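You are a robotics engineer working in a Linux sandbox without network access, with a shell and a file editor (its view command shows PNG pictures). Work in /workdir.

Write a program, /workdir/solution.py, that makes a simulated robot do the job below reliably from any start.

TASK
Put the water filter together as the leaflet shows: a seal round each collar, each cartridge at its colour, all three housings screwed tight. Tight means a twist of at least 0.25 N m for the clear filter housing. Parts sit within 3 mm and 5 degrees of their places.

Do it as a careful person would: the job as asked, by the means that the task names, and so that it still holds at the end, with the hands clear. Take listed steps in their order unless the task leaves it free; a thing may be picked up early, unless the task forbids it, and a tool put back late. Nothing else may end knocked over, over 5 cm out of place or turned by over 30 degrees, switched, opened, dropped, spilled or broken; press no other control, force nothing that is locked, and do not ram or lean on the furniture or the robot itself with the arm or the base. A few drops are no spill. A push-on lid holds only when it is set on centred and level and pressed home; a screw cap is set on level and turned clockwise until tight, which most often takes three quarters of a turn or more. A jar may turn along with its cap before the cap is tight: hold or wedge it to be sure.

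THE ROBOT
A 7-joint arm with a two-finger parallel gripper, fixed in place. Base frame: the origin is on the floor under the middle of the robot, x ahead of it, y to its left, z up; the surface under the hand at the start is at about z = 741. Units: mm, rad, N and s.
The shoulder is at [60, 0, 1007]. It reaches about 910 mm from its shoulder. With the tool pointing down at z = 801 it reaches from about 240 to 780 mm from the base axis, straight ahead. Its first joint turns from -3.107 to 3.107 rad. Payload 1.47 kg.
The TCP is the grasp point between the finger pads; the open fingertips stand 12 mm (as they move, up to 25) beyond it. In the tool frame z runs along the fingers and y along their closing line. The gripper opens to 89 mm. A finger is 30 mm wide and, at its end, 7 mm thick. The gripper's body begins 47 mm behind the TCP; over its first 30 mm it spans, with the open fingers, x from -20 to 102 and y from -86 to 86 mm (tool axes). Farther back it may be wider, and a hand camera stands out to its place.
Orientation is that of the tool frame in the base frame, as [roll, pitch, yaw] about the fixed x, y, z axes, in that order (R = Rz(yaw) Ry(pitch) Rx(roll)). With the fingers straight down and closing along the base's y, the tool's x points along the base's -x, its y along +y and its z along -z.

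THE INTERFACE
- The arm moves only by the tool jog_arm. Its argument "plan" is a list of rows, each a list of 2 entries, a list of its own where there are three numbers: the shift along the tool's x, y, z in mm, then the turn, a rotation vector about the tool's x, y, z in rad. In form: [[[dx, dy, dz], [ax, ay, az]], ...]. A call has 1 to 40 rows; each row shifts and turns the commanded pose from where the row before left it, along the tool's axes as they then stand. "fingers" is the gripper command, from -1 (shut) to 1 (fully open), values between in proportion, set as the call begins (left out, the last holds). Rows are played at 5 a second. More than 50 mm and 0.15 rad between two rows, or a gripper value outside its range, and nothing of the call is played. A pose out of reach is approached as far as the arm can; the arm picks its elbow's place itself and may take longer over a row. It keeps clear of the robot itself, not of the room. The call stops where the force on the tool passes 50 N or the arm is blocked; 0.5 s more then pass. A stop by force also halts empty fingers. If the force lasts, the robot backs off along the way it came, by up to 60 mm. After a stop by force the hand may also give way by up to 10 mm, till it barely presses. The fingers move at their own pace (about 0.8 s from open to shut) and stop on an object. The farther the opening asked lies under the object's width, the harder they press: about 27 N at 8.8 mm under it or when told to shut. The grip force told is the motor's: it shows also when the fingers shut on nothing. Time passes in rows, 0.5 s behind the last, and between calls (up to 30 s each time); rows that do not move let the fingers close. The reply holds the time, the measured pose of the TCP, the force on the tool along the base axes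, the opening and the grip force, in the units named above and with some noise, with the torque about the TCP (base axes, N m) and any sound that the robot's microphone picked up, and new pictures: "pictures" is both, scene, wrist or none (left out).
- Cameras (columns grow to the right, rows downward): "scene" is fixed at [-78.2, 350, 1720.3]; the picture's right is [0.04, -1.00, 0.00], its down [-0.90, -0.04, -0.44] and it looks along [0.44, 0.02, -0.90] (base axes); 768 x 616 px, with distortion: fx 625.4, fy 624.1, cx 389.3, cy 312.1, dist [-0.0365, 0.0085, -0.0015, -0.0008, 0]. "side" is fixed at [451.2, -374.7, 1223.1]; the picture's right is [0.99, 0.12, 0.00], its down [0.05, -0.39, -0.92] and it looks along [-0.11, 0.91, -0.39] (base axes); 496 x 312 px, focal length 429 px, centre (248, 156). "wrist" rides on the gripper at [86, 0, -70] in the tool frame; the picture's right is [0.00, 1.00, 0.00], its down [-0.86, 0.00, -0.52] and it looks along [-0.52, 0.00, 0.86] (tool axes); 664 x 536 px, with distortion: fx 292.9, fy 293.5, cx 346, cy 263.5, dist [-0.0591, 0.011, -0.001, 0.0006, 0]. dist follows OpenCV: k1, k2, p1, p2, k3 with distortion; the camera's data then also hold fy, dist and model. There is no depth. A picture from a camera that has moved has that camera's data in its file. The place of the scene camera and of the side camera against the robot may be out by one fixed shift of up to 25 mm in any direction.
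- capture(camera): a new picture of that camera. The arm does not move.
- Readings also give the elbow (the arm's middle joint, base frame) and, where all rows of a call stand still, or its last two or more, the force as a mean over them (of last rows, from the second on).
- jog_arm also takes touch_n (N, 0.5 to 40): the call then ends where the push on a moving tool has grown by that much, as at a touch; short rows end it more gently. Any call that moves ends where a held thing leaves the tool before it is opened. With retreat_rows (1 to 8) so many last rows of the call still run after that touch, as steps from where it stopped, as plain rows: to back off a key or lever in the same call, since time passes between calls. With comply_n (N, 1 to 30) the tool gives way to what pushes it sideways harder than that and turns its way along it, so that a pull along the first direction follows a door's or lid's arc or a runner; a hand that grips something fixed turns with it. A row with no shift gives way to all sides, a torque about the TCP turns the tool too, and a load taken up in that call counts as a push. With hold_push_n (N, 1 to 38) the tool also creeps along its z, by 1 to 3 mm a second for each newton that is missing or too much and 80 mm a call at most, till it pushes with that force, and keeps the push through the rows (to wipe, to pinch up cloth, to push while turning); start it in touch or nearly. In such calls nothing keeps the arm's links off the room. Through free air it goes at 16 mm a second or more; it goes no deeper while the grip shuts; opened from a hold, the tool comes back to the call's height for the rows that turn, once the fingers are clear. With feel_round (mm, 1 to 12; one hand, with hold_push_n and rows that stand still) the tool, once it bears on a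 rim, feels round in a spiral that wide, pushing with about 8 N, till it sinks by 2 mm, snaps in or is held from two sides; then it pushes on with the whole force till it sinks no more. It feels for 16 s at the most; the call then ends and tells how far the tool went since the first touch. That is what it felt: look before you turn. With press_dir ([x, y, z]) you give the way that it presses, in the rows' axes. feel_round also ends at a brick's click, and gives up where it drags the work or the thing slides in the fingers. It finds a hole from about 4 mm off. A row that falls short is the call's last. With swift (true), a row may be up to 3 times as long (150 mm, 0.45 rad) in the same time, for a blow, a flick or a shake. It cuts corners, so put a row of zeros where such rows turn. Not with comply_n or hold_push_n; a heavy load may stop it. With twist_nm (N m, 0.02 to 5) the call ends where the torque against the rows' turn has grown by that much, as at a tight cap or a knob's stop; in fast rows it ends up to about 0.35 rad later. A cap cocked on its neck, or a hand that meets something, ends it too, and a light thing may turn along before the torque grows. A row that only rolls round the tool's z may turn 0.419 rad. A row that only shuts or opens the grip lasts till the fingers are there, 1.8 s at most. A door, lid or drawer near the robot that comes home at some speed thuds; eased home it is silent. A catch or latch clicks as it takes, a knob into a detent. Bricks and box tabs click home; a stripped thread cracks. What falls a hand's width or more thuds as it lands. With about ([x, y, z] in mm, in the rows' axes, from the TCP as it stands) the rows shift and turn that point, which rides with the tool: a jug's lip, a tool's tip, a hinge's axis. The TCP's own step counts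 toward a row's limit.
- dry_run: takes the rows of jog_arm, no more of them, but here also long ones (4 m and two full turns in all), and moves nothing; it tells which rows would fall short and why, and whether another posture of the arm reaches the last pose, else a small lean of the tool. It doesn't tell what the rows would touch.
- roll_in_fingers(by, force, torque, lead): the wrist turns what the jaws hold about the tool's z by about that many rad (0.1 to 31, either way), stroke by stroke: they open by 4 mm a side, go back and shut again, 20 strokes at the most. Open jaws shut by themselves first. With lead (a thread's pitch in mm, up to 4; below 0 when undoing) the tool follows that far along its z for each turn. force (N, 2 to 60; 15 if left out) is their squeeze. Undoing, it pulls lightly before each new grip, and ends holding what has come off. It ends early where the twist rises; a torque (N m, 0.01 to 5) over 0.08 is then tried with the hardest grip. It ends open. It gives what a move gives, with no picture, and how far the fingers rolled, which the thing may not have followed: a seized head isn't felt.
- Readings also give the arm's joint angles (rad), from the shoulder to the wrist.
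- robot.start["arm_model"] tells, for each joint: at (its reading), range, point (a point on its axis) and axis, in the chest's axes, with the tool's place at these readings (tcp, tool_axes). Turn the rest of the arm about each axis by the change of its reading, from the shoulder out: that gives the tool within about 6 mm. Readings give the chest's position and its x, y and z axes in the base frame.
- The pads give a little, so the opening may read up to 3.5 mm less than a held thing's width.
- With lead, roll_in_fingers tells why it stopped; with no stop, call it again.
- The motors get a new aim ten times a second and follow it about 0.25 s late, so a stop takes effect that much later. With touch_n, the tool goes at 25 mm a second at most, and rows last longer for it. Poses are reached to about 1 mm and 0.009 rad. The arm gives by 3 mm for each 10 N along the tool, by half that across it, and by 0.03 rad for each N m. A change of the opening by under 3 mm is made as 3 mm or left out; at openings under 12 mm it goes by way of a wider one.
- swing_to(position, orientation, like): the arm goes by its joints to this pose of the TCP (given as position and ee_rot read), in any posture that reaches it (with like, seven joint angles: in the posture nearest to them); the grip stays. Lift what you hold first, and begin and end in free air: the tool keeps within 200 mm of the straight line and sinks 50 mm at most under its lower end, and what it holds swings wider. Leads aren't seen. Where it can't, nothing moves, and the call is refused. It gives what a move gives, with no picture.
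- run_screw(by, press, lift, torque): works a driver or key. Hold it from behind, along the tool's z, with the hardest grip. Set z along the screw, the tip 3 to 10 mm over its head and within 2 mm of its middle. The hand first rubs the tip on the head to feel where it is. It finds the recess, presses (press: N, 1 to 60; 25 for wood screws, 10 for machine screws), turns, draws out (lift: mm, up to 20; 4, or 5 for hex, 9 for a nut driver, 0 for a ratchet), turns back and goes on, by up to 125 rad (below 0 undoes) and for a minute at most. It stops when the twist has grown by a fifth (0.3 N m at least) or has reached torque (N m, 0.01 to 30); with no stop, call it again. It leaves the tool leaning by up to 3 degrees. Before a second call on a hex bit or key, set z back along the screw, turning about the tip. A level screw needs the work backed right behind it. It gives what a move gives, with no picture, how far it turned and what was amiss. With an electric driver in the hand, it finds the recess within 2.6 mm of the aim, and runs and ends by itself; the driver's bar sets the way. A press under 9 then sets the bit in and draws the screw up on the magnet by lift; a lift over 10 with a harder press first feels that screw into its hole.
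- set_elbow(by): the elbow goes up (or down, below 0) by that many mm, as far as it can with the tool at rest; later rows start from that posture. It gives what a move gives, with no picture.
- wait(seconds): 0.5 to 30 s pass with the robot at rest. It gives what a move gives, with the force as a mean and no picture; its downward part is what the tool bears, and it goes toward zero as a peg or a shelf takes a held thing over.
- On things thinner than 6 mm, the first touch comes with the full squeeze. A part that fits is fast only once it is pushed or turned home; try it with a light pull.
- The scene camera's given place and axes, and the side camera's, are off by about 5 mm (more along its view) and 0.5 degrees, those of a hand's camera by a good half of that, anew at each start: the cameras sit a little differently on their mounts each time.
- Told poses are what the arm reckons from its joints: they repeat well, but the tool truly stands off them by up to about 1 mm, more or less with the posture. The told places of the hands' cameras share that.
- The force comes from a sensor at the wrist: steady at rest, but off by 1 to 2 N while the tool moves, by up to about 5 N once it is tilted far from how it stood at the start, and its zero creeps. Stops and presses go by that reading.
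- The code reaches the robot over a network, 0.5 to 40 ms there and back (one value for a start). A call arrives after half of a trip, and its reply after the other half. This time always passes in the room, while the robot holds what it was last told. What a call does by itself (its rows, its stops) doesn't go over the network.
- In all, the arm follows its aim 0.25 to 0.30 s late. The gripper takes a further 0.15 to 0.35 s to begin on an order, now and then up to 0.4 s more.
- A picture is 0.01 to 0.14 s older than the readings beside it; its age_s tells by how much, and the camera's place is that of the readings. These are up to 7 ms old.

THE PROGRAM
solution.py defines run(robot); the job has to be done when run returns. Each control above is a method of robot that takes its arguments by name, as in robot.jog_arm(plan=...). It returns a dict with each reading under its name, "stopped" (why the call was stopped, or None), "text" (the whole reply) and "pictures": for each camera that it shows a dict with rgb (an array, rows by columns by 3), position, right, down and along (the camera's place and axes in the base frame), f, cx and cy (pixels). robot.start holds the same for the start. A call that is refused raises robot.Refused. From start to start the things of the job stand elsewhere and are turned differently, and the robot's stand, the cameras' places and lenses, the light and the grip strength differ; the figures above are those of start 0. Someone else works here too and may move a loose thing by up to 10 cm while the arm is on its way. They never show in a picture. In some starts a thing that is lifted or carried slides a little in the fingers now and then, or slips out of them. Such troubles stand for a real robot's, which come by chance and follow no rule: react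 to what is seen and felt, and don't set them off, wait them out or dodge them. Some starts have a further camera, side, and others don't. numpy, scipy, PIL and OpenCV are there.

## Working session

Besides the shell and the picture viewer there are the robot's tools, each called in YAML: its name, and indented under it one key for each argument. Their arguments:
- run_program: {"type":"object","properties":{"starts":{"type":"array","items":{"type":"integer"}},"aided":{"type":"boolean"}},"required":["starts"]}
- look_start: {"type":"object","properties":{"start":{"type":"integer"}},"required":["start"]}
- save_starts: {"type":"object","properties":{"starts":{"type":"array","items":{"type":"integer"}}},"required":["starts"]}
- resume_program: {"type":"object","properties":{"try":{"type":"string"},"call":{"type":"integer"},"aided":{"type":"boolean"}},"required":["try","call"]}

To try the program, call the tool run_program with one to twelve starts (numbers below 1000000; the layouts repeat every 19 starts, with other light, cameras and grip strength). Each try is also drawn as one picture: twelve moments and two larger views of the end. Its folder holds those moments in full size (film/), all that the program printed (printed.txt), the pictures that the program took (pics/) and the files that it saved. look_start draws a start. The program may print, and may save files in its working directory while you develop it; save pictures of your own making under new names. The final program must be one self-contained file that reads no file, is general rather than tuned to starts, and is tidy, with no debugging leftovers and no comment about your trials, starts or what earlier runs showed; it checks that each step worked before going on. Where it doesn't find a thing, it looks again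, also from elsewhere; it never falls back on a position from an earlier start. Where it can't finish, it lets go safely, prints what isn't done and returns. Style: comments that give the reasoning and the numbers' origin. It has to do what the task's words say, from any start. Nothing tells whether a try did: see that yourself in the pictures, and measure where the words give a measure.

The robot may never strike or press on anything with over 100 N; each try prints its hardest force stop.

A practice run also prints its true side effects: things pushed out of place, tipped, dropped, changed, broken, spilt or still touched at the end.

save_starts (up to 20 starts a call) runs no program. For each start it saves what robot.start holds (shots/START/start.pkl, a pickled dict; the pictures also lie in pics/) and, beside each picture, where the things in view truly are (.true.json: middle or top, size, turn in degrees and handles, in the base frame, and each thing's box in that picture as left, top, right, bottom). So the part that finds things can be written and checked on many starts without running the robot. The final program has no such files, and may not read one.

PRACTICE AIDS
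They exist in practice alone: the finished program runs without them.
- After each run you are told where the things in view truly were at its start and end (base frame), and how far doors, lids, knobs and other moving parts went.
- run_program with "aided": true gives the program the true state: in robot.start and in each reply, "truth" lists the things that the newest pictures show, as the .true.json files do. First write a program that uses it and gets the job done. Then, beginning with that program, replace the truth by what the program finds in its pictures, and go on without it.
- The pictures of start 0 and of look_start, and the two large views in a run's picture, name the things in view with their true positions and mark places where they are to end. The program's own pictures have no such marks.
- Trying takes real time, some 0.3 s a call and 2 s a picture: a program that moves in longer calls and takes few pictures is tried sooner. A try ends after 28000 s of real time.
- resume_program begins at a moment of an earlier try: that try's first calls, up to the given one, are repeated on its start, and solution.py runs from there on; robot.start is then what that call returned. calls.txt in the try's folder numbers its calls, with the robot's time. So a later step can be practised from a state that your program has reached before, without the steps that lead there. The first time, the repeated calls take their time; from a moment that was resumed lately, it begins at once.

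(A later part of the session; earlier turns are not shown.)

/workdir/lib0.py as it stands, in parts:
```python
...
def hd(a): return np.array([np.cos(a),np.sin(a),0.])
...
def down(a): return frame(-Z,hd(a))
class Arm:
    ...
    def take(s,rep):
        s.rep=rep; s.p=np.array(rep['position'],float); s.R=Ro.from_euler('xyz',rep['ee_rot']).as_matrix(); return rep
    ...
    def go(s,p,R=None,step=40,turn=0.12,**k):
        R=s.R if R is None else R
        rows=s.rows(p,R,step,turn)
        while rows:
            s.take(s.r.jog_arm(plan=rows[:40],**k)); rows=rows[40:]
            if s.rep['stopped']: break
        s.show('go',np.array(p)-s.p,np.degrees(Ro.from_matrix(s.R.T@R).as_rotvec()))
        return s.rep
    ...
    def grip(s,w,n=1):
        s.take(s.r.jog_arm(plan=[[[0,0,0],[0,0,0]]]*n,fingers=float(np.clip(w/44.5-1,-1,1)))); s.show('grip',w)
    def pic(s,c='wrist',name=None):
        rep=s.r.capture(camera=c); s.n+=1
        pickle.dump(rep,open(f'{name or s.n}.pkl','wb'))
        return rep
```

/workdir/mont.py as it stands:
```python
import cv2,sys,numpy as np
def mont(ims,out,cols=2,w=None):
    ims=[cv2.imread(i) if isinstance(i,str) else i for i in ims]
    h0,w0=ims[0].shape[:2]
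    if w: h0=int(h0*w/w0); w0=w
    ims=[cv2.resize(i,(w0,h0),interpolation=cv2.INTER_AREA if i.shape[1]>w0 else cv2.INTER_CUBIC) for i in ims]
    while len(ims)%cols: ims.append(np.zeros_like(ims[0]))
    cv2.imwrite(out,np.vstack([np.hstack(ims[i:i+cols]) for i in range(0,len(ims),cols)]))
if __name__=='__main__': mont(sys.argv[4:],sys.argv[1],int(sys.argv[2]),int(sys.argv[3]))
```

View /workdir/v/a.png

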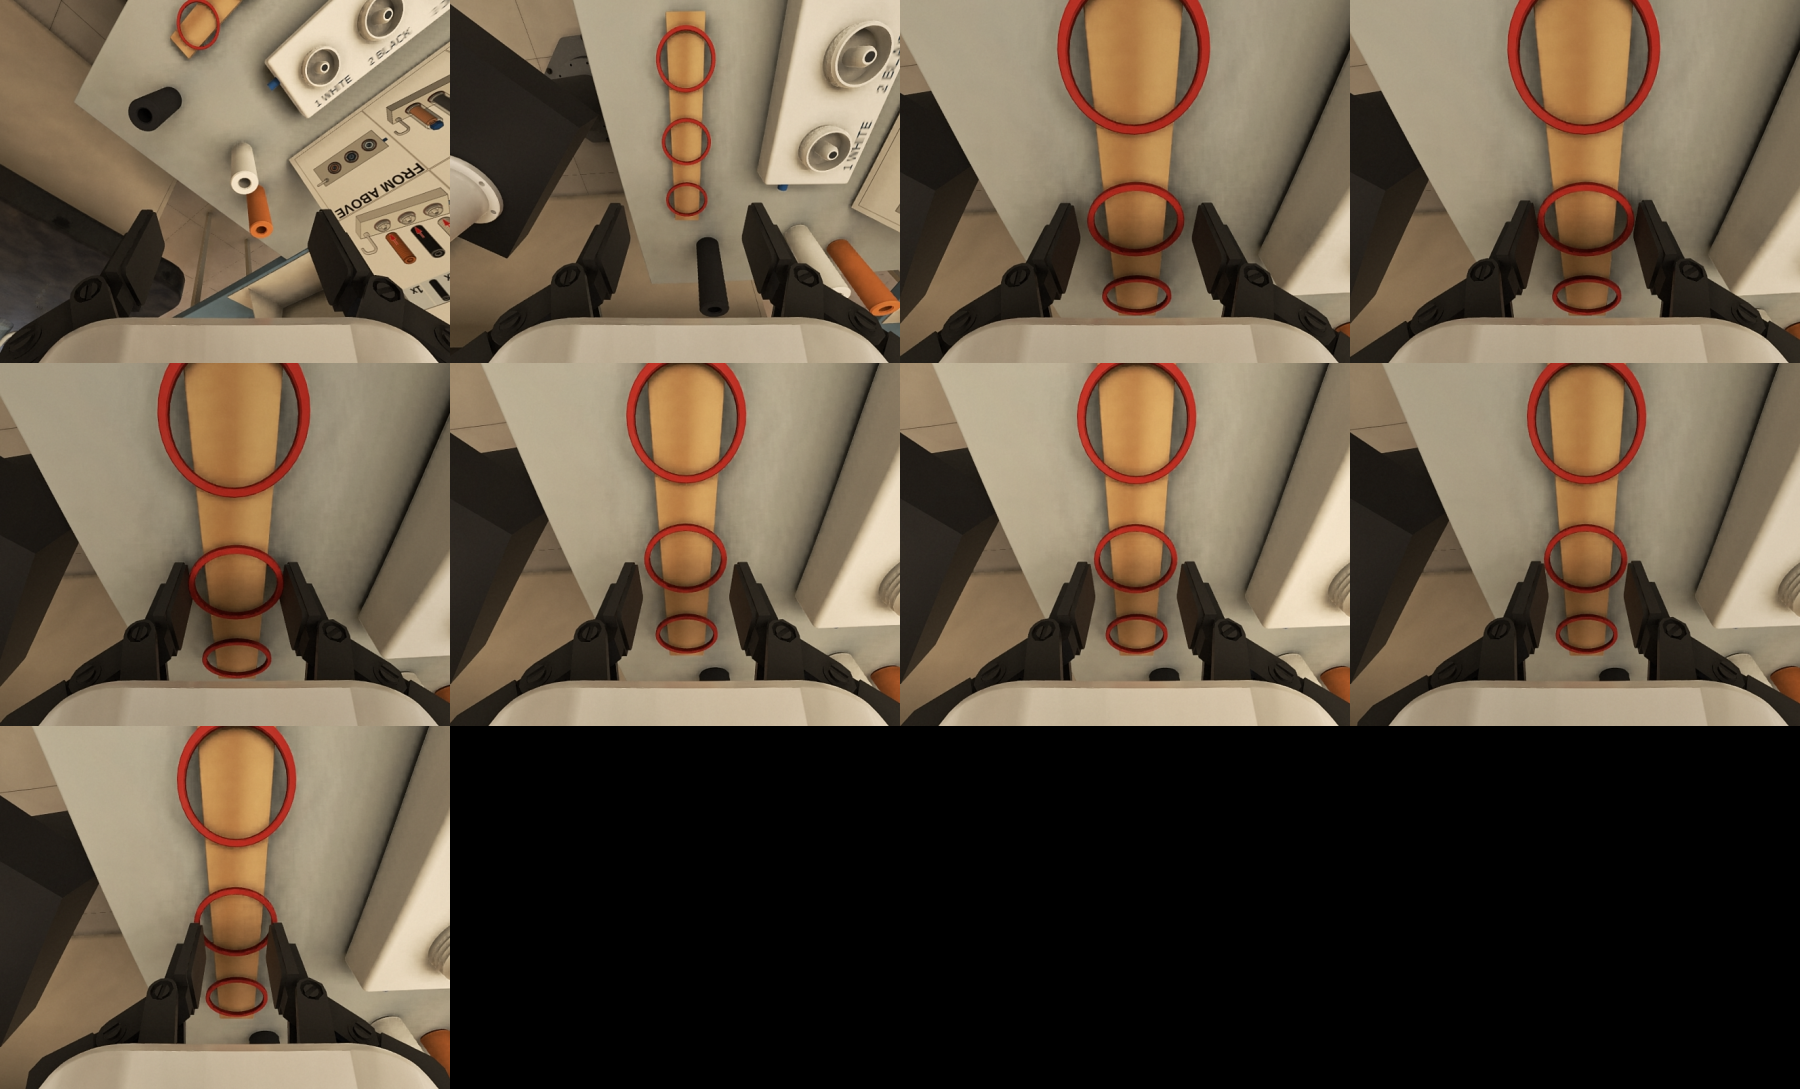

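```bash
cd /workdir; cat lib0.py > solution.py; cat >> solution.py <<'E'
def run(robot):
    a=Arm(robot)
    az=np.radians(-139)
    a.grip(72)
    R=down(np.radians(-49-180))
    C=[np.array([323.28,458.51,778.4])+(k-1)*83.1*hd(2.30) for k in range(3)]
    a.go([300,300,950],down(az))
    for r,c,w in zip([[329,227,755.],[272,291,755.],[216,355,755.]],C,(55.5,54,51)):
        r=np.array(r)
        a.go(r+[0,0,150],R)
        a.go(r+[0,0,16],R);a.go(r+[0,0,16],R)
        a.grip(w,2)
        a.go(r+[0,0,40],R);a.pic()
        a.go(r+[0,0,150],R)
        a.go(c+[0,0,130],down(az))
        a.go(c+[0,0,50],down(az));a.go(c+[0,0,45],down(az));a.pic()
        a.go(c+[0,0,21],down(az),step=2,touch_n=4);a.pic()
        a.grip(72,2)
        a.go(c+[0,0,130],down(az));a.pic()
E
```

```text
(no output)
```

run_program:
  starts: [0]
  aided: true

```text
start 0: the program ran to its end; ended at 66 s after 50 calls; force stops 0; side effects: none; picture: runs/004_start0/film.png
truly, at the start (base frame, mm): water filter base middle [307.0, 471.0, 804.0], turned 132.0 degrees; red seal ring middle [216.0, 355.0, 755.0], turned -49.0 degrees; white filter cartridge middle [521.0, 290.0, 796.0], turned 131.0 degrees; red seal ring middle [272.0, 291.0, 755.0], turned -49.0 degrees; black filter cartridge middle [426.0, 170.0, 796.0], turned 50.0 degrees; red seal ring middle [329.0, 227.0, 755.0], turned -49.0 degrees; orange filter cartridge middle [612.0, 319.0, 796.0], turned 16.0 degrees; clear filter housing middle [52.0, 481.0, 770.0], turned -75.0 degrees; clear filter housing middle [93.0, 644.0, 770.0], turned -5.0 degrees; clear filter housing middle [156.0, 718.0, 811.0], turned -64.0 degrees; seal rest middle [272.0, 291.0, 747.0], turned -49.0 degrees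; water filter leaflet middle [466.0, 598.0, 874.0], turned -48.0 degrees
truly, at the end (base frame, mm): water filter base middle [307.0, 471.0, 804.0], turned 132.0 degrees; red seal ring middle [215.0, 355.0, 755.0], turned -48.0 degrees; white filter cartridge middle [521.0, 290.0, 796.0], turned 131.0 degrees; red seal ring middle [272.0, 291.0, 755.0], turned -49.0 degrees; black filter cartridge middle [426.0, 170.0, 796.0], turned 50.0 degrees; red seal ring middle [327.0, 228.0, 755.0], turned -49.0 degrees; orange filter cartridge middle [612.0, 319.0, 796.0], turned 16.0 degrees; clear filter housing middle [52.0, 481.0, 770.0], turned -75.0 degrees; clear filter housing middle [93.0, 644.0, 770.0], turned -5.0 degrees; clear filter housing middle [156.0, 718.0, 811.0], turned -64.0 degrees; water filter leaflet middle [466.0, 598.0, 874.0], turned -48.0 degrees; seal rest middle [272.0, 291.0, 747.0], turned -49.0 degrees; clear sweets lid middle [-61.0, 779.0, 782.0], turned -45.0 degrees
 0.0] w 54.0 0.1 None 
go [-1.12  0.31  2.3 ] [-0.09 -0.8  -0.17] | t 36.3 [324.4 458.2 906.1] F [0.0, -0.2, -0.3] T [0.02, -0.01, 0.0] w 54.0 0.0 None 
go [-0.72 -0.29  0.1 ] [ 0.21  0.29 -0.17] | t 37.3 [324.  458.8 828.3] F [0.1, 0.3, 0.4] T [-0.03, 0.01, 0.0] w 54.0 0.1 None 
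go [ 0.48  0.11 -0.5 ] [-0.21 -0.12 -0.23] | t 38.0 [322.8 458.4 823.9] F [0.0, -0.1, -0.1] T [0.0, 0.01, 0.0] w 54.0 0.1 None 
go [ 0.28  0.01 -2.4 ] [0.09 0.17 0.29] | t 41.3 [323.  458.5 801.8] F [-0.1, -0.6, 0.9] T [-0.01, 0.0, -0.01] w 54.0 0.1 stopped in row 13: the force on the tool changed by as much as was asked; the commanded pose now lies on the row's line, as far along as the tool got 
grip 72 | t 42.9 [323.  458.5 801.8] F [0.1, 0.0, 0.0] T [0.0, 0.02, 0.01] w 72.0 0.1 None 
go [-0.02  0.41 -0.1 ] [ 0.21 -0.17 -0.17] | t 44.1 [323.3 458.1 908.5] F [0.0, -0.1, -0.4] T [0.0, 0.01, 0.01] w 72.0 0.0 None 
go [-0.5  0.1  0.7] [ 0.21  0.12 -0.31] | t 47.5 [216.5 354.9 904.3] F [0.1, -0.2, 0.0] T [0.01, 0.02, 0.01] w 72.0 0.1 None 
go [ 0.4 -0.9  0. ] [-0.21 -0.11  0.38] | t 48.8 [215.6 355.9 771. ] F [0.4, -0.1, 0.1] T [0.01, 0.03, 0.0] w 72.0 0.0 None 
go [0.  0.9 0. ] [-0.09 -0.11 -0.19] | t 49.6 [216.  354.1 771. ] F [0.1, -0.2, 0.0] T [0.03, 0.01, 0.0] w 72.0 0.0 None 
grip 51 | t 50.9 [216.  354.2 771.1] F [0.2, 0.0, 0.3] T [0.0, 0.01, -0.01] w 51.5 0.2 None 
go [ 0.2  0.  -0.3] [0.32 0.23 0.27] | t 51.7 [215.8 355.  795.3] F [0.2, -0.4, 0.1] T [0.06, 0.01, 0.0] w 51.5 0.7 None 
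go [-0.2 -0.7  0.1] [ 0.03 -0.11 -0.08] | t 53.1 [216.2 355.7 904.9] F [0.3, -0.3, 0.0] T [0.03, 0.04, 0.0] w 51.2 0.0 None 
go [0.51 0.08 1.3 ] [-0.21 -0.52 -0.11] | t 56.4 [267.4 520.4 907.1] F [0.0, -0.1, -0.1] T [0.02, 0.0, 0.01] w 51.2 0.1 None 
go [-1.69 -0.12 -0.4 ] [ 0.21  0.29 -0.17] | t 58.1 [269.6 520.6 828.8] F [0.0, -0.2, -0.1] T [0.02, 0.0, -0.01] w 51.2 0.1 None 
go [ 1.41 -0.02  0.2 ] [-0.21  0.    0.29] | t 59.7 [266.5 520.5 823.2] F [0.2, -0.3, -0.1] T [0.03, 0.02, 0.0] w 51.2 0.1 None 
go [-0.69 -0.32 -2.8 ] [ 0.09  0.17 -0.23] | t 62.8 [268.6 520.8 802.2] F [0.0, -0.4, 0.4] T [0.0, 0.01, -0.01] w 51.2 0.1 stopped in row 12: the force on the tool changed by as much as was asked; the commanded pose now lies on the row's line, as far along as the tool got 
grip 72 | t 64.6 [268.6 520.8 802.2] F [0.1, -0.1, 0.1] T [0.01, 0.01, -0.01] w 72.0 0.2 None 
go [-0.19  0.18 -0.1 ] [ 0.21 -0.11  0.11] | t 65.9 [268.1 520.3 908.5] F [0.1, -0.2, -0.5] T [0.01, 0.02, 0.01] w 72.0 0.2 None
```

```bash
cd /workdir; cut -c1-150 runs/004_start0/printed.txt | grep -E "grip|stopp"; python3 mont.py v/a.png 4 450 $(ls runs/004_start0/pics/*wrist.png | tail -n +2)
```

```text
grip 72 | t 1.2 [ 456.8  276.4 1012. ] F [0.0, 0.0, 0.1] T [-0.01, 0.0, 0.0] w 72.0 0.1 None 
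grip 55.5 | t 10.0 [328.9 226.5 771.2] F [0.0, -0.1, 0.1] T [0.02, 0.0, 0.0] w 56.0 0.8 None 
go [-2.15  2.64 -3.  ] [-0.26 -0.   -0.17] | t 20.4 [380.8 393.9 802.4] F [3.0, -7.8, 5.4] T [-0.11, -0.13, 0.06] w 50.5 9.7 stopped in row 12: the fo
grip 72 | t 22.7 [381.1 393.4 802.3] F [0.0, -0.1, -0.1] T [0.02, -0.01, 0.0] w 72.0 0.1 None 
grip 54 | t 30.9 [271.  290.2 771.4] F [-0.1, -0.1, -0.2] T [0.02, -0.03, 0.0] w 54.5 0.4 None 
go [ 0.28  0.01 -2.4 ] [0.09 0.17 0.29] | t 41.3 [323.  458.5 801.8] F [-0.1, -0.6, 0.9] T [-0.01, 0.0, -0.01] w 54.0 0.1 stopped in row 13: the force
grip 72 | t 42.9 [323.  458.5 801.8] F [0.1, 0.0, 0.0] T [0.0, 0.02, 0.01] w 72.0 0.1 None 
grip 51 | t 50.9 [216.  354.2 771.1] F [0.2, 0.0, 0.3] T [0.0, 0.01, -0.01] w 51.5 0.2 None 
go [-0.69 -0.32 -2.8 ] [ 0.09  0.17 -0.23] | t 62.8 [268.6 520.8 802.2] F [0.0, -0.4, 0.4] T [0.0, 0.01, -0.01] w 51.2 0.1 stopped in row 12: the forc
grip 72 | t 64.6 [268.6 520.8 802.2] F [0.1, -0.1, 0.1] T [0.01, 0.01, -0.01] w 72.0 0.2 None 
```

View /workdir/v/a.png

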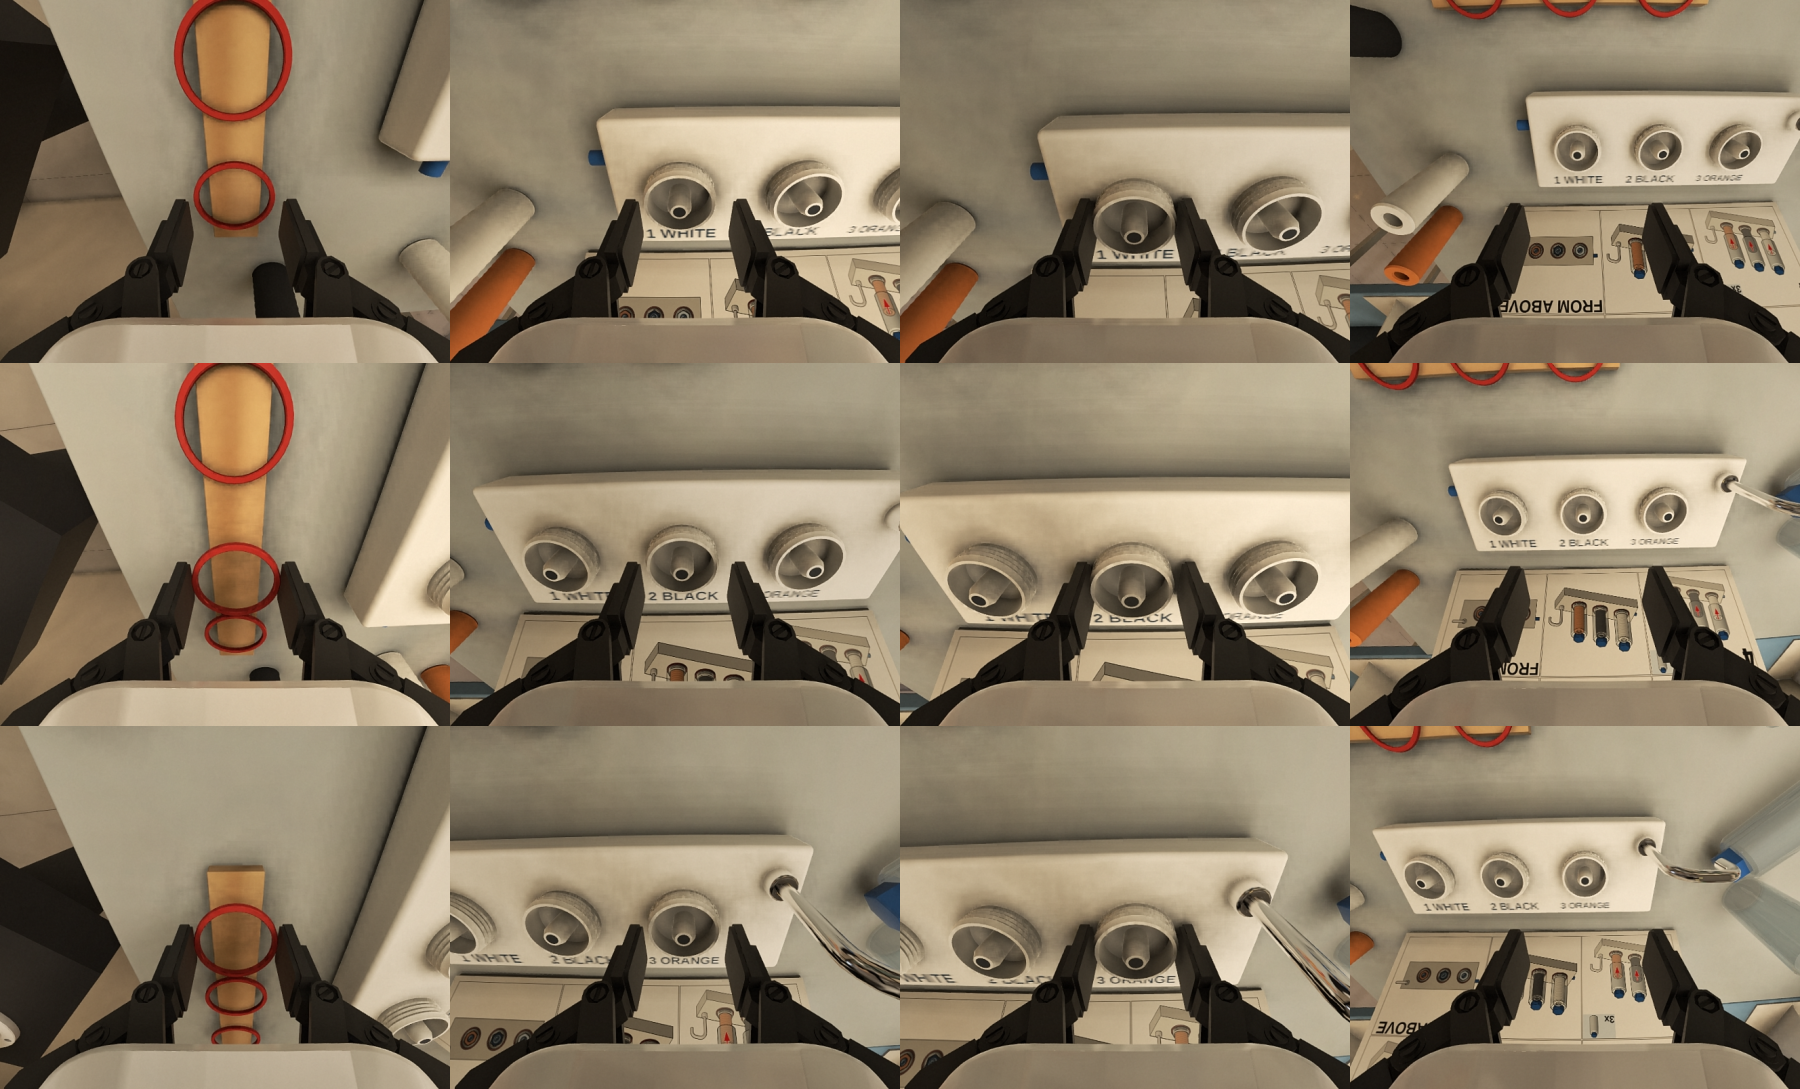

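```bash
cd /workdir; cut -c1-250 runs/004_start0/printed.txt | sed -n '6,20p'; python3 -c "
from mont import *
import glob
f=sorted(glob.glob('runs/004_start0/pics/*wrist.png'))[1:]
mont([cv2.imread(f[i])[220:440,230:450] for i in (0,4,8)],'v/a.png',3,500)"
```

```text
grip 55.5 | t 10.0 [328.9 226.5 771.2] F [0.0, -0.1, 0.1] T [0.02, 0.0, 0.0] w 56.0 0.8 None 
go [ 0.4 -0.9 -0.3] [ 0.32 -0.29 -0.31] | t 10.7 [328.6 227.9 795.3] F [0.2, 0.2, 0.1] T [-0.02, 0.0, 0.0] w 56.0 0.2 None 
go [0.4 0.3 0.3] [-0.21  0.11  0.09] | t 11.9 [328.6 226.7 904.7] F [0.1, -0.2, -0.1] T [0.01, 0.01, -0.01] w 56.0 0.0 None 
go [-0.65 -0.66 -0.6 ] [-0.09 -0.11  0.12] | t 15.2 [379.3 397.2 909. ] F [-0.1, 0.1, 0.1] T [0.0, -0.03, -0.01] w 56.0 0.0 None 
go [-0.15  0.34  0.1 ] [-0.09  0.11  0.  ] | t 16.4 [378.8 396.2 828.3] F [0.1, 0.1, 0.1] T [-0.03, 0.0, 0.0] w 56.0 0.1 None 
go [-0.15  0.24  0.4 ] [-0.09  0.11  0.  ] | t 17.2 [378.8 396.3 823. ] F [-0.1, 0.1, 0.1] T [-0.01, -0.02, 0.0] w 56.0 0.0 None 
go [-2.15  2.64 -3.  ] [-0.26 -0.   -0.17] | t 20.4 [380.8 393.9 802.4] F [3.0, -7.8, 5.4] T [-0.11, -0.13, 0.06] w 50.5 9.7 stopped in row 12: the force on the tool changed by as much as was asked; the commanded pose now lies on the row's line, as f
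grip 72 | t 22.7 [381.1 393.4 802.3] F [0.0, -0.1, -0.1] T [0.02, -0.01, 0.0] w 72.0 0.1 None 
go [ 2.35 -2.36  1.4 ] [ 0.38 -0.    0.23] | t 23.8 [376.3 398.9 907. ] F [-0.1, -0.3, -0.8] T [0.02, -0.03, -0.01] w 72.0 0.1 None 
go [-0.2 -0.9 -0.6] [ 0.03 -0.    0.04] | t 27.2 [272.2 291.9 905.6] F [-0.1, 0.0, -0.1] T [-0.01, -0.01, 0.0] w 72.0 0.1 None 
go [-0.3 -0.5 -0.5] [ 0.03 -0.    0.04] | t 28.6 [272.3 291.5 771.5] F [0.0, 0.0, 0.1] T [0.0, -0.02, 0.01] w 72.0 0.1 None 
go [ 1.   0.9 -0.3] [ 0.03 -0.    0.04] | t 29.3 [271.  290.1 771.3] F [0.0, -0.1, -0.2] T [0.02, -0.02, 0.0] w 72.0 0.1 None 
grip 54 | t 30.9 [271.  290.2 771.4] F [-0.1, -0.1, -0.2] T [0.02, -0.03, 0.0] w 54.5 0.4 None 
go [-0.4 -0.3  0. ] [ 0.09 -0.    0.04] | t 31.6 [272.4 291.3 795. ] F [0.0, -0.1, -0.2] T [0.0, -0.01, -0.01] w 54.8 0.4 None 
go [-0.2 -0.4 -0.9] [ 0.32 -0.    0.09] | t 32.8 [272.2 291.4 905.9] F [0.0, -0.3, -0.1] T [0.04, 0.0, 0.0] w 54.0 0.1 None 
```

View /workdir/v/a.png

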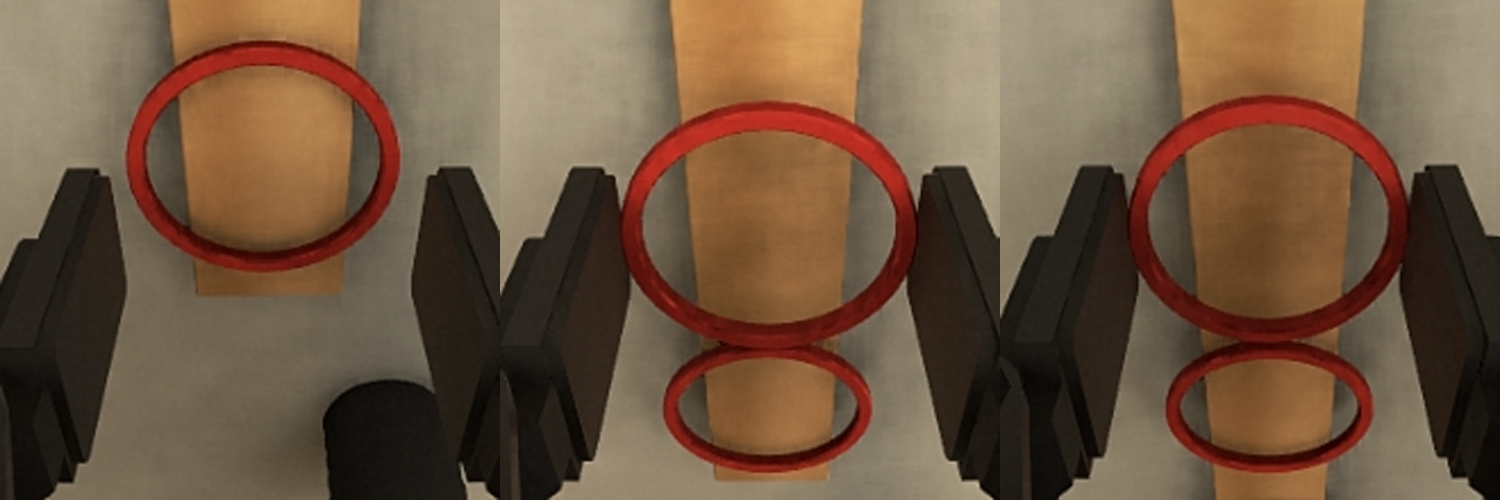

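```bash
cd /workdir; cat >> lib0.py <<'E'
class Arm2(Arm):
    watch='ring'
    def __init__(s,robot):
        super().__init__(robot); s.cp,s.cR=s.p.copy(),s.R.copy()
    def go(s,p,R=None,step=40,turn=0.12,**k):
        R=s.cR if R is None else R
        s.p,s.R=s.cp,s.cR
        r=super().go(p,R,step,turn,**k)
        if r['stopped']:
            d=np.array(p)-s.cp
            s.cp=s.cp+d*((s.p-s.cp)@d)/max(d@d,1e-6)
        else: s.cp,s.cR=np.array(p,float),R
        return r
    def show(s,*a):
        r=s.rep; T=[t for t in r.get('truth',[]) if s.watch in t['name']]
        t=min(T,key=lambda t:np.linalg.norm(t['centre']-s.p)) if T else None
        print(*a,'| t',r['time'],s.p,'F',r['ft_force'],'T',r['torque'],'w',r['grip_width'],r['grasp_force'],(r['stopped'] or '')[:70],r.get('sound',''),t and (t['centre'],t['tilt'],t['yaw']))
    def wait(s,t): s.take(s.r.wait(seconds=t)); s.show('wait')
E
cat lib0.py > solution.py; cat >> solution.py <<'E'
def run(robot):
    a=Arm2(robot)
    az=np.radians(-139)
    a.grip(72)
    R=down(np.radians(-49-180))
    a.go([300,300,950],down(az))
    r=np.array([329,227,755.])
    a.go(r+[0,0,150],R);a.pic()
    a.go(r+[0,0,12],R);a.grip(53,2)
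    a.go(r+[0,0,22],R,step=2)
    for i in range(4): a.wait(0.5)
    a.go(r+[0,0,12],R);a.grip(72,2);a.grip(44,2);a.go(r+[0,0,22],R,step=2);a.pic()
    for i in range(4): a.wait(0.5)
    a.go(r+[0,0,12],R);a.grip(72,2);a.go(r+[0,0,100],R)
    print('WALL')
    r=np.array([272,291,755.])+R[:,1]*24.5
    a.grip(22);a.go(r+[0,0,50],R);a.pic();a.go(r+[0,0,20],R,step=1.5,touch_n=2);a.go(a.cp+[0,0,0.5]);a.grip(0,2);a.pic()
    a.go(r+[0,0,50],R,step=5);a.pic()
    for i in range(3): a.wait(2)
    a.go(r+[0,0,25],R,step=5);a.grip(22);a.go(r+[0,0,60],R)
    print('INSIDE')
    r=np.array([216,355,755.])
    a.grip(14);a.go(r+[0,0,50],R);a.go(r+[0,0,20],R,step=1.5,touch_n=2);a.go(a.cp+[0,0,0.5]);a.grip(26,2);a.grip(30,2);a.grip(34,2);a.pic()
    a.go(r+[0,0,50],R,step=5);a.pic()
    for i in range(3): a.wait(2)
E
```

```text
(no output)
```

run_program:
  starts: [0]
  aided: true

```text
start 0: the program ran to its end; ended at 72 s after 51 calls; force stops 0; side effects: none; picture: runs/005_start0/film.png
truly, at the start (base frame, mm): water filter base middle [307.0, 471.0, 804.0], turned 132.0 degrees; red seal ring middle [216.0, 355.0, 755.0], turned -49.0 degrees; white filter cartridge middle [521.0, 290.0, 796.0], turned 131.0 degrees; red seal ring middle [272.0, 291.0, 755.0], turned -49.0 degrees; black filter cartridge middle [426.0, 170.0, 796.0], turned 50.0 degrees; red seal ring middle [329.0, 227.0, 755.0], turned -49.0 degrees; orange filter cartridge middle [612.0, 319.0, 796.0], turned 16.0 degrees; clear filter housing middle [52.0, 481.0, 770.0], turned -75.0 degrees; clear filter housing middle [93.0, 644.0, 770.0], turned -5.0 degrees; clear filter housing middle [156.0, 718.0, 811.0], turned -64.0 degrees; seal rest middle [272.0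, 291.0, 747.0], turned -49.0 degrees; water filter leaflet middle [466.0, 598.0, 874.0], turned -48.0 degrees
truly, at the end (base frame, mm): water filter base middle [307.0, 471.0, 804.0], turned 132.0 degrees; red seal ring middle [209.0, 350.0, 755.0], turned -47.0 degrees; white filter cartridge middle [521.0, 290.0, 796.0], turned 131.0 degrees; red seal ring middle [272.0, 291.0, 755.0], turned -51.0 degrees; black filter cartridge middle [426.0, 170.0, 796.0], turned 50.0 degrees; red seal ring middle [329.0, 227.0, 755.0], turned -48.0 degrees; orange filter cartridge middle [612.0, 319.0, 796.0], turned 16.0 degrees; clear filter housing middle [52.0, 481.0, 770.0], turned -75.0 degrees; clear filter housing middle [93.0, 644.0, 770.0], turned -5.0 degrees; clear filter housing middle [156.0, 718.0, 811.0], turned -64.0 degrees; seal rest middle [273.0, 292.0, 747.0], turned -48.0 degrees; water filter leaflet middle [466.0, 598.0, 874.0], turned -48.0 degrees
0.3 ] [ 0.21 -0.    0.21] | t 40.3 [290.1 307.  804.7] F [0.3, -0.3, -0.1] T [0.03, 0.04, -0.01] w 8.5 26.6   ([271.0, 291.0, 782.0], 0, -51.0)
wait | t 42.9 [290.5 307.3 805.1] F [0.2, -0.2, -0.1] T [0.01, 0.03, 0.0] w 8.5 27.5   ([272.0, 291.0, 782.0], 0, -51.0)
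wait | t 45.4 [290.5 307.3 805.1] F [0.1, -0.2, -0.2] T [0.01, 0.01, 0.0] w 8.5 26.5   ([272.0, 291.0, 782.0], 0, -51.0)
wait | t 47.9 [290.5 307.3 805.1] F [0.2, -0.2, -0.1] T [0.01, 0.02, 0.0] w 8.5 27.3   ([272.0, 291.0, 782.0], 0, -51.0)
go [0.09 0.07 0.4 ] [0.21 0.11 0.21] | t 49.5 [290.4 307.  779.6] F [-0.1, -0.2, 0.3] T [0.02, -0.02, 0.01] w 8.5 27.4   ([272.0, 291.0, 757.0], 0, -51.0)
grip 22 | t 50.6 [290.4 307.  779.6] F [0.1, -0.1, 0.1] T [0.01, 0.02, 0.0] w 21.5 0.0   ([272.0, 291.0, 755.0], 0, -51.0)
go [ 0.79 -0.13  0.1 ] [ 0.32 -0.    0.21] | t 51.4 [289.7 307.2 814.9] F [0.0, -0.3, -0.1] T [0.03, 0.0, 0.0] w 21.5 0.1   ([272.0, 291.0, 755.0], 0, -51.0)
INSIDE
grip 14 | t 52.7 [289.9 307.3 814.8] F [0.1, -0.1, -0.1] T [0.01, 0.02, -0.01] w 13.5 0.1   ([272.0, 291.0, 755.0], 0, -51.0)
go [ 0.8  0.  -0.1] [0.21 0.23 0.21] | t 53.9 [215.2 355.  805.1] F [0.0, -0.1, -0.1] T [0.02, -0.01, 0.0] w 13.5 0.0   ([217.0, 355.0, 755.0], 0, -49.0)
go [ 0.3 -0.2 -3.6] [ 0.21 -0.    0.21] | t 58.3 [215.7 355.2 778.6] F [0.2, -0.1, 0.5] T [0.01, 0.01, -0.01] w 13.5 0.0 stopped in row 19: the force on the tool changed by as much as was ask  ([217.0, 355.0, 755.0], 0, -49.0)
go [ 0.3 -0.2  0.5] [ 0.21 -0.    0.21] | t 59.0 [215.7 355.2 778.6] F [0.0, -0.2, 0.2] T [0.03, 0.0, 0.0] w 13.5 0.1   ([217.0, 355.0, 755.0], 0, -49.0)
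grip 26 | t 60.4 [215.4 355.  779.7] F [0.0, -0.2, 0.0] T [0.01, 0.0, 0.0] w 25.5 0.1   ([216.0, 355.0, 755.0], 0, -47.0)
grip 30 | t 61.5 [215.4 355.  779.7] F [0.0, -0.1, -0.1] T [0.01, 0.0, 0.0] w 29.2 0.1   ([216.0, 355.0, 756.0], 0, -47.0)
grip 34 | t 62.9 [215.4 355.  779.7] F [0.1, -0.2, -0.1] T [0.01, 0.0, -0.01] w 34.5 0.0   ([215.0, 355.0, 756.0], 1, -47.0)
go [ 0.5 -0.2  0.2] [ 0.32 -0.    0.21] | t 64.7 [215.5 355.2 804.8] F [0.1, -0.3, -0.3] T [0.03, 0.01, 0.0] w 34.5 0.1   ([215.0, 355.0, 781.0], 1, -47.0)
wait | t 67.2 [215.6 355.1 804.6] F [0.1, -0.2, -0.3] T [0.02, 0.01, 0.0] w 34.0 0.0   ([209.0, 350.0, 755.0], 0, -47.0)
wait | t 69.7 [215.6 355.1 804.6] F [0.2, -0.3, -0.2] T [0.03, 0.02, 0.0] w 34.0 0.1   ([209.0, 350.0, 755.0], 0, -47.0)
wait | t 72.3 [215.6 355.1 804.6] F [0.2, -0.3, -0.2] T [0.03, 0.03, 0.0] w 34.0 0.0   ([209.0, 350.0, 755.0], 0, -47.0)
```

```bash
cd /workdir; cat runs/005_start0/printed.txt | sed 's/ T \[[^]]*\]//' | head -36; python3 mont.py v/a.png 4 450 $(ls runs/005_start0/pics/*wrist.png | tail -n +3)
```

```text
grip 72 | t 1.2 [ 456.8  276.4 1012. ] F [-0.1, 0.1, 0.1] w 72.0 0.1   ([329.0, 227.0, 755.0], 0, -49.0)
go [0.1 0.1 0. ] [-0.21  0.23  0.  ] | t 2.9 [299.9 299.9 950. ] F [0.1, 0.0, 0.2] w 72.0 0.0   ([272.0, 291.0, 755.0], 0, -49.0)
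go [-0.3  0.3  0.3] [ 0.03 -0.29 -0.02] | t 6.3 [329.3 226.7 904.7] F [-0.1, -0.2, 0.0] w 72.0 0.0   ([329.0, 227.0, 755.0], 0, -49.0)
go [0.9 0.  0.2] [-0.21 -0.23  0.21] | t 7.7 [328.1 227.  766.8] F [0.3, 0.1, -0.1] w 72.0 0.0   ([329.0, 227.0, 755.0], 0, -49.0)
grip 53 | t 9.0 [328.1 227.  766.9] F [0.0, -0.1, -0.1] w 53.5 0.7   ([328.0, 227.0, 755.0], 0, -48.0)
go [ 0.2  0.2 -0.2] [-0.09 -0.23  0.21] | t 10.6 [328.8 226.8 777.2] F [0.0, -0.1, -0.1] w 53.2 0.3   ([329.0, 227.0, 756.0], 0, -48.0)
wait | t 11.6 [329.1 226.9 777.4] F [0.0, -0.1, -0.2] w 53.5 0.6   ([329.0, 227.0, 755.0], 0, -48.0)
wait | t 12.6 [329.1 226.9 777.4] F [-0.1, -0.1, -0.2] w 53.5 0.9   ([329.0, 227.0, 755.0], 0, -48.0)
wait | t 13.6 [329.1 226.9 777.4] F [0.0, -0.2, -0.2] w 53.2 0.9   ([329.0, 227.0, 755.0], 0, -48.0)
wait | t 14.7 [329.1 226.9 777.4] F [0.0, -0.1, -0.3] w 53.2 0.8   ([329.0, 227.0, 755.0], 0, -48.0)
go [0.1 0.  0.2] [-0.21 -0.29  0.21] | t 15.4 [328.9 227.  766.8] F [-0.3, -0.2, 0.5] w 53.5 0.7   ([329.0, 227.0, 755.0], 0, -48.0)
grip 72 | t 16.8 [328.8 227.  766.8] F [0.1, 0.0, 0.1] w 72.0 0.1   ([329.0, 227.0, 755.0], 0, -48.0)
grip 44 | t 18.1 [328.8 227.  766.9] F [0.0, -0.1, 0.2] w 44.5 0.9   ([329.0, 227.0, 755.0], 0, -48.0)
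go [ 0.3  0.2 -0.5] [0.21 0.11 0.21] | t 19.7 [328.7 226.8 777.5] F [-0.2, -0.2, 0.8] w 44.8 1.3   ([329.0, 227.0, 755.0], 0, -48.0)
wait | t 20.7 [328.6 226.7 777.1] F [-0.3, -0.1, 0.4] w 44.5 0.5   ([329.0, 226.0, 755.0], 0, -48.0)
wait | t 21.8 [328.6 226.7 777.1] F [-0.1, -0.1, -0.3] w 44.8 1.0   ([329.0, 226.0, 755.0], 0, -48.0)
wait | t 22.8 [328.7 226.8 777.1] F [-0.1, -0.1, -0.3] w 44.8 1.3   ([329.0, 226.0, 755.0], 0, -48.0)
wait | t 23.8 [328.7 226.7 777.1] F [-0.1, -0.2, -0.2] w 44.8 0.4   ([329.0, 226.0, 755.0], 0, -48.0)
go [-0.1  0.2 -0.7] [ 0.21 -0.    0.09] | t 24.6 [329.1 226.8 767.7] F [-0.3, -0.1, 0.5] w 44.8 1.1   ([329.0, 227.0, 755.0], 0, -48.0)
grip 72 | t 26.1 [329.2 226.8 767.7] F [-0.2, -0.1, 0.1] w 72.5 0.0   ([329.0, 227.0, 755.0], 0, -48.0)
go [ 0.8  0.6 -0.6] [ 0.21 -0.    0.21] | t 27.2 [328.2 226.4 855.6] F [0.0, -0.3, -0.1] w 72.5 0.1   ([329.0, 227.0, 755.0], 0, -48.0)
WALL
grip 22 | t 28.8 [328.4 226.4 855.6] F [-0.1, -0.2, -0.2] w 22.5 0.1   ([329.0, 227.0, 755.0], 0, -48.0)
go [-0.41  1.07 -0.1 ] [ 0.21 -0.    0.09] | t 30.7 [290.9 306.  805.1] F [0.0, -0.1, -0.1] w 22.5 0.1   ([273.0, 291.0, 755.0], 0, -48.0)
go [-0.61  0.97 -3.8 ] [ 0.09 -0.    0.09] | t 35.2 [291.1 306.1 778.8] F [0.1, 0.0, 0.3] w 22.5 0.2 stopped in row 20: the force on the tool changed by as much as was ask  ([273.0, 291.0, 755.0], 0, -48.0)
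go [ 0.49 -0.13  0.5 ] [0.21 0.11 0.21] | t 36.8 [290.  307.2 778.8] F [0.1, -0.1, 0.0] w 22.5 0.0   ([273.0, 291.0, 755.0], 0, -48.0)
grip 0 | t 38.5 [290.  307.2 778.7] F [0.2, -0.1, 0.0] w 8.5 26.9   ([271.0, 291.0, 755.0], 0, -51.0)
go [0.39 0.07 0.3 ] [ 0.21 -0.    0.21] | t 40.3 [290.1 307.  804.7] F [0.3, -0.3, -0.1] w 8.5 26.6   ([271.0, 291.0, 782.0], 0, -51.0)
wait | t 42.9 [290.5 307.3 805.1] F [0.2, -0.2, -0.1] w 8.5 27.5   ([272.0, 291.0, 782.0], 0, -51.0)
wait | t 45.4 [290.5 307.3 805.1] F [0.1, -0.2, -0.2] w 8.5 26.5   ([272.0, 291.0, 782.0], 0, -51.0)
wait | t 47.9 [290.5 307.3 805.1] F [0.2, -0.2, -0.1] w 8.5 27.3   ([272.0, 291.0, 782.0], 0, -51.0)
go [0.09 0.07 0.4 ] [0.21 0.11 0.21] | t 49.5 [290.4 307.  779.6] F [-0.1, -0.2, 0.3] w 8.5 27.4   ([272.0, 291.0, 757.0], 0, -51.0)
grip 22 | t 50.6 [290.4 307.  779.6] F [0.1, -0.1, 0.1] w 21.5 0.0   ([272.0, 291.0, 755.0], 0, -51.0)
go [ 0.79 -0.13  0.1 ] [ 0.32 -0.    0.21] | t 51.4 [289.7 307.2 814.9] F [0.0, -0.3, -0.1] w 21.5 0.1   ([272.0, 291.0, 755.0], 0, -51.0)
INSIDE
grip 14 | t 52.7 [289.9 307.3 814.8] F [0.1, -0.1, -0.1] w 13.5 0.1   ([272.0, 291.0, 755.0], 0, -51.0)
```

View /workdir/v/a.png

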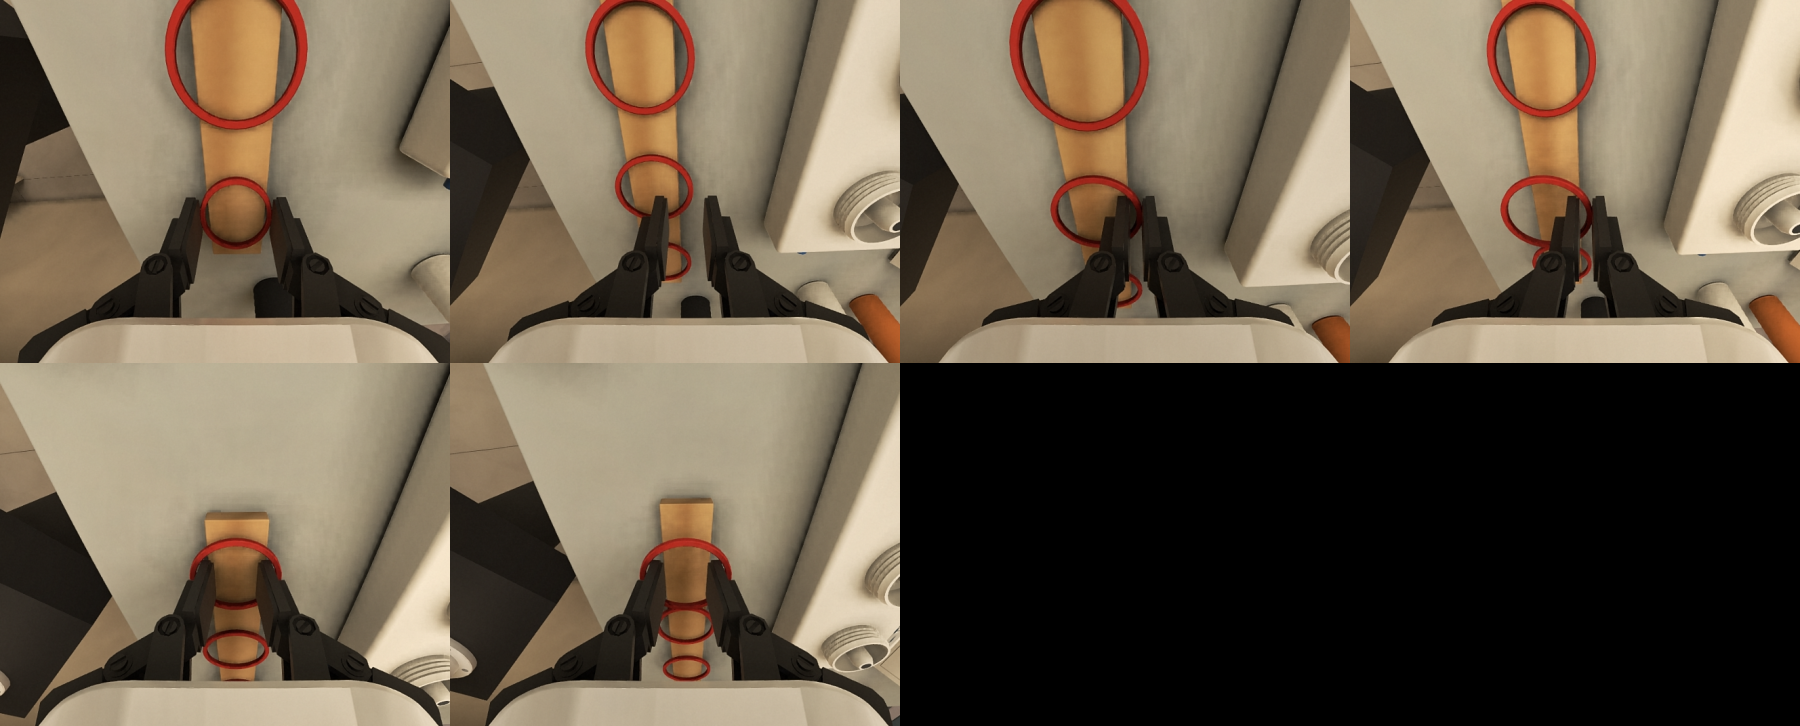

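```bash
cd /workdir; cat >> lib0.py <<'E'
    def fine(s,p,R=None):
        p=np.array(p,float); s.go(p,R)
        for i in range(4):
            e=p-s.p
            if np.linalg.norm(e[:2])<0.4: break
            s.go(s.cp+0.7*e)
C=[np.array([323.28,458.51,778.4])+(k-1)*83.1*hd(2.30) for k in range(3)]
E
cat lib0.py > solution.py; cat >> solution.py <<'E'
def run(robot):
    a=Arm2(robot)
    az=np.radians(-139)
    R=down(az)
    a.grip(24)
    a.go([300,300,950],R);a.pic()
    for r,c,o in zip([[329,227,755.],[272,291,755.],[216,355,755.]],C,([0,0,0],[1.5,0,0],[0,1.5,0])):
        r=np.array(r)+R[:,1]*24.5
        a.go(r+[0,0,120],R);a.grip(24)
        a.go(r+[0,0,30],R);a.go(r+[0,0,20],R,step=1.5,touch_n=2);a.go(a.cp+[0,0,0.5]);a.grip(0,2)
        a.go(r+[0,0,120],R)
        c=c+R[:,1]*24.7+R@o
        a.go(c+[0,0,100]);a.fine(c+[0,0,50]);a.pic()
        a.go(c+[0,0,38],step=1,touch_n=2);a.pic()
        a.grip(15,2);a.pic()
        a.go(c+[0,0,100]);a.pic()
E
```

```text
(no output)
```

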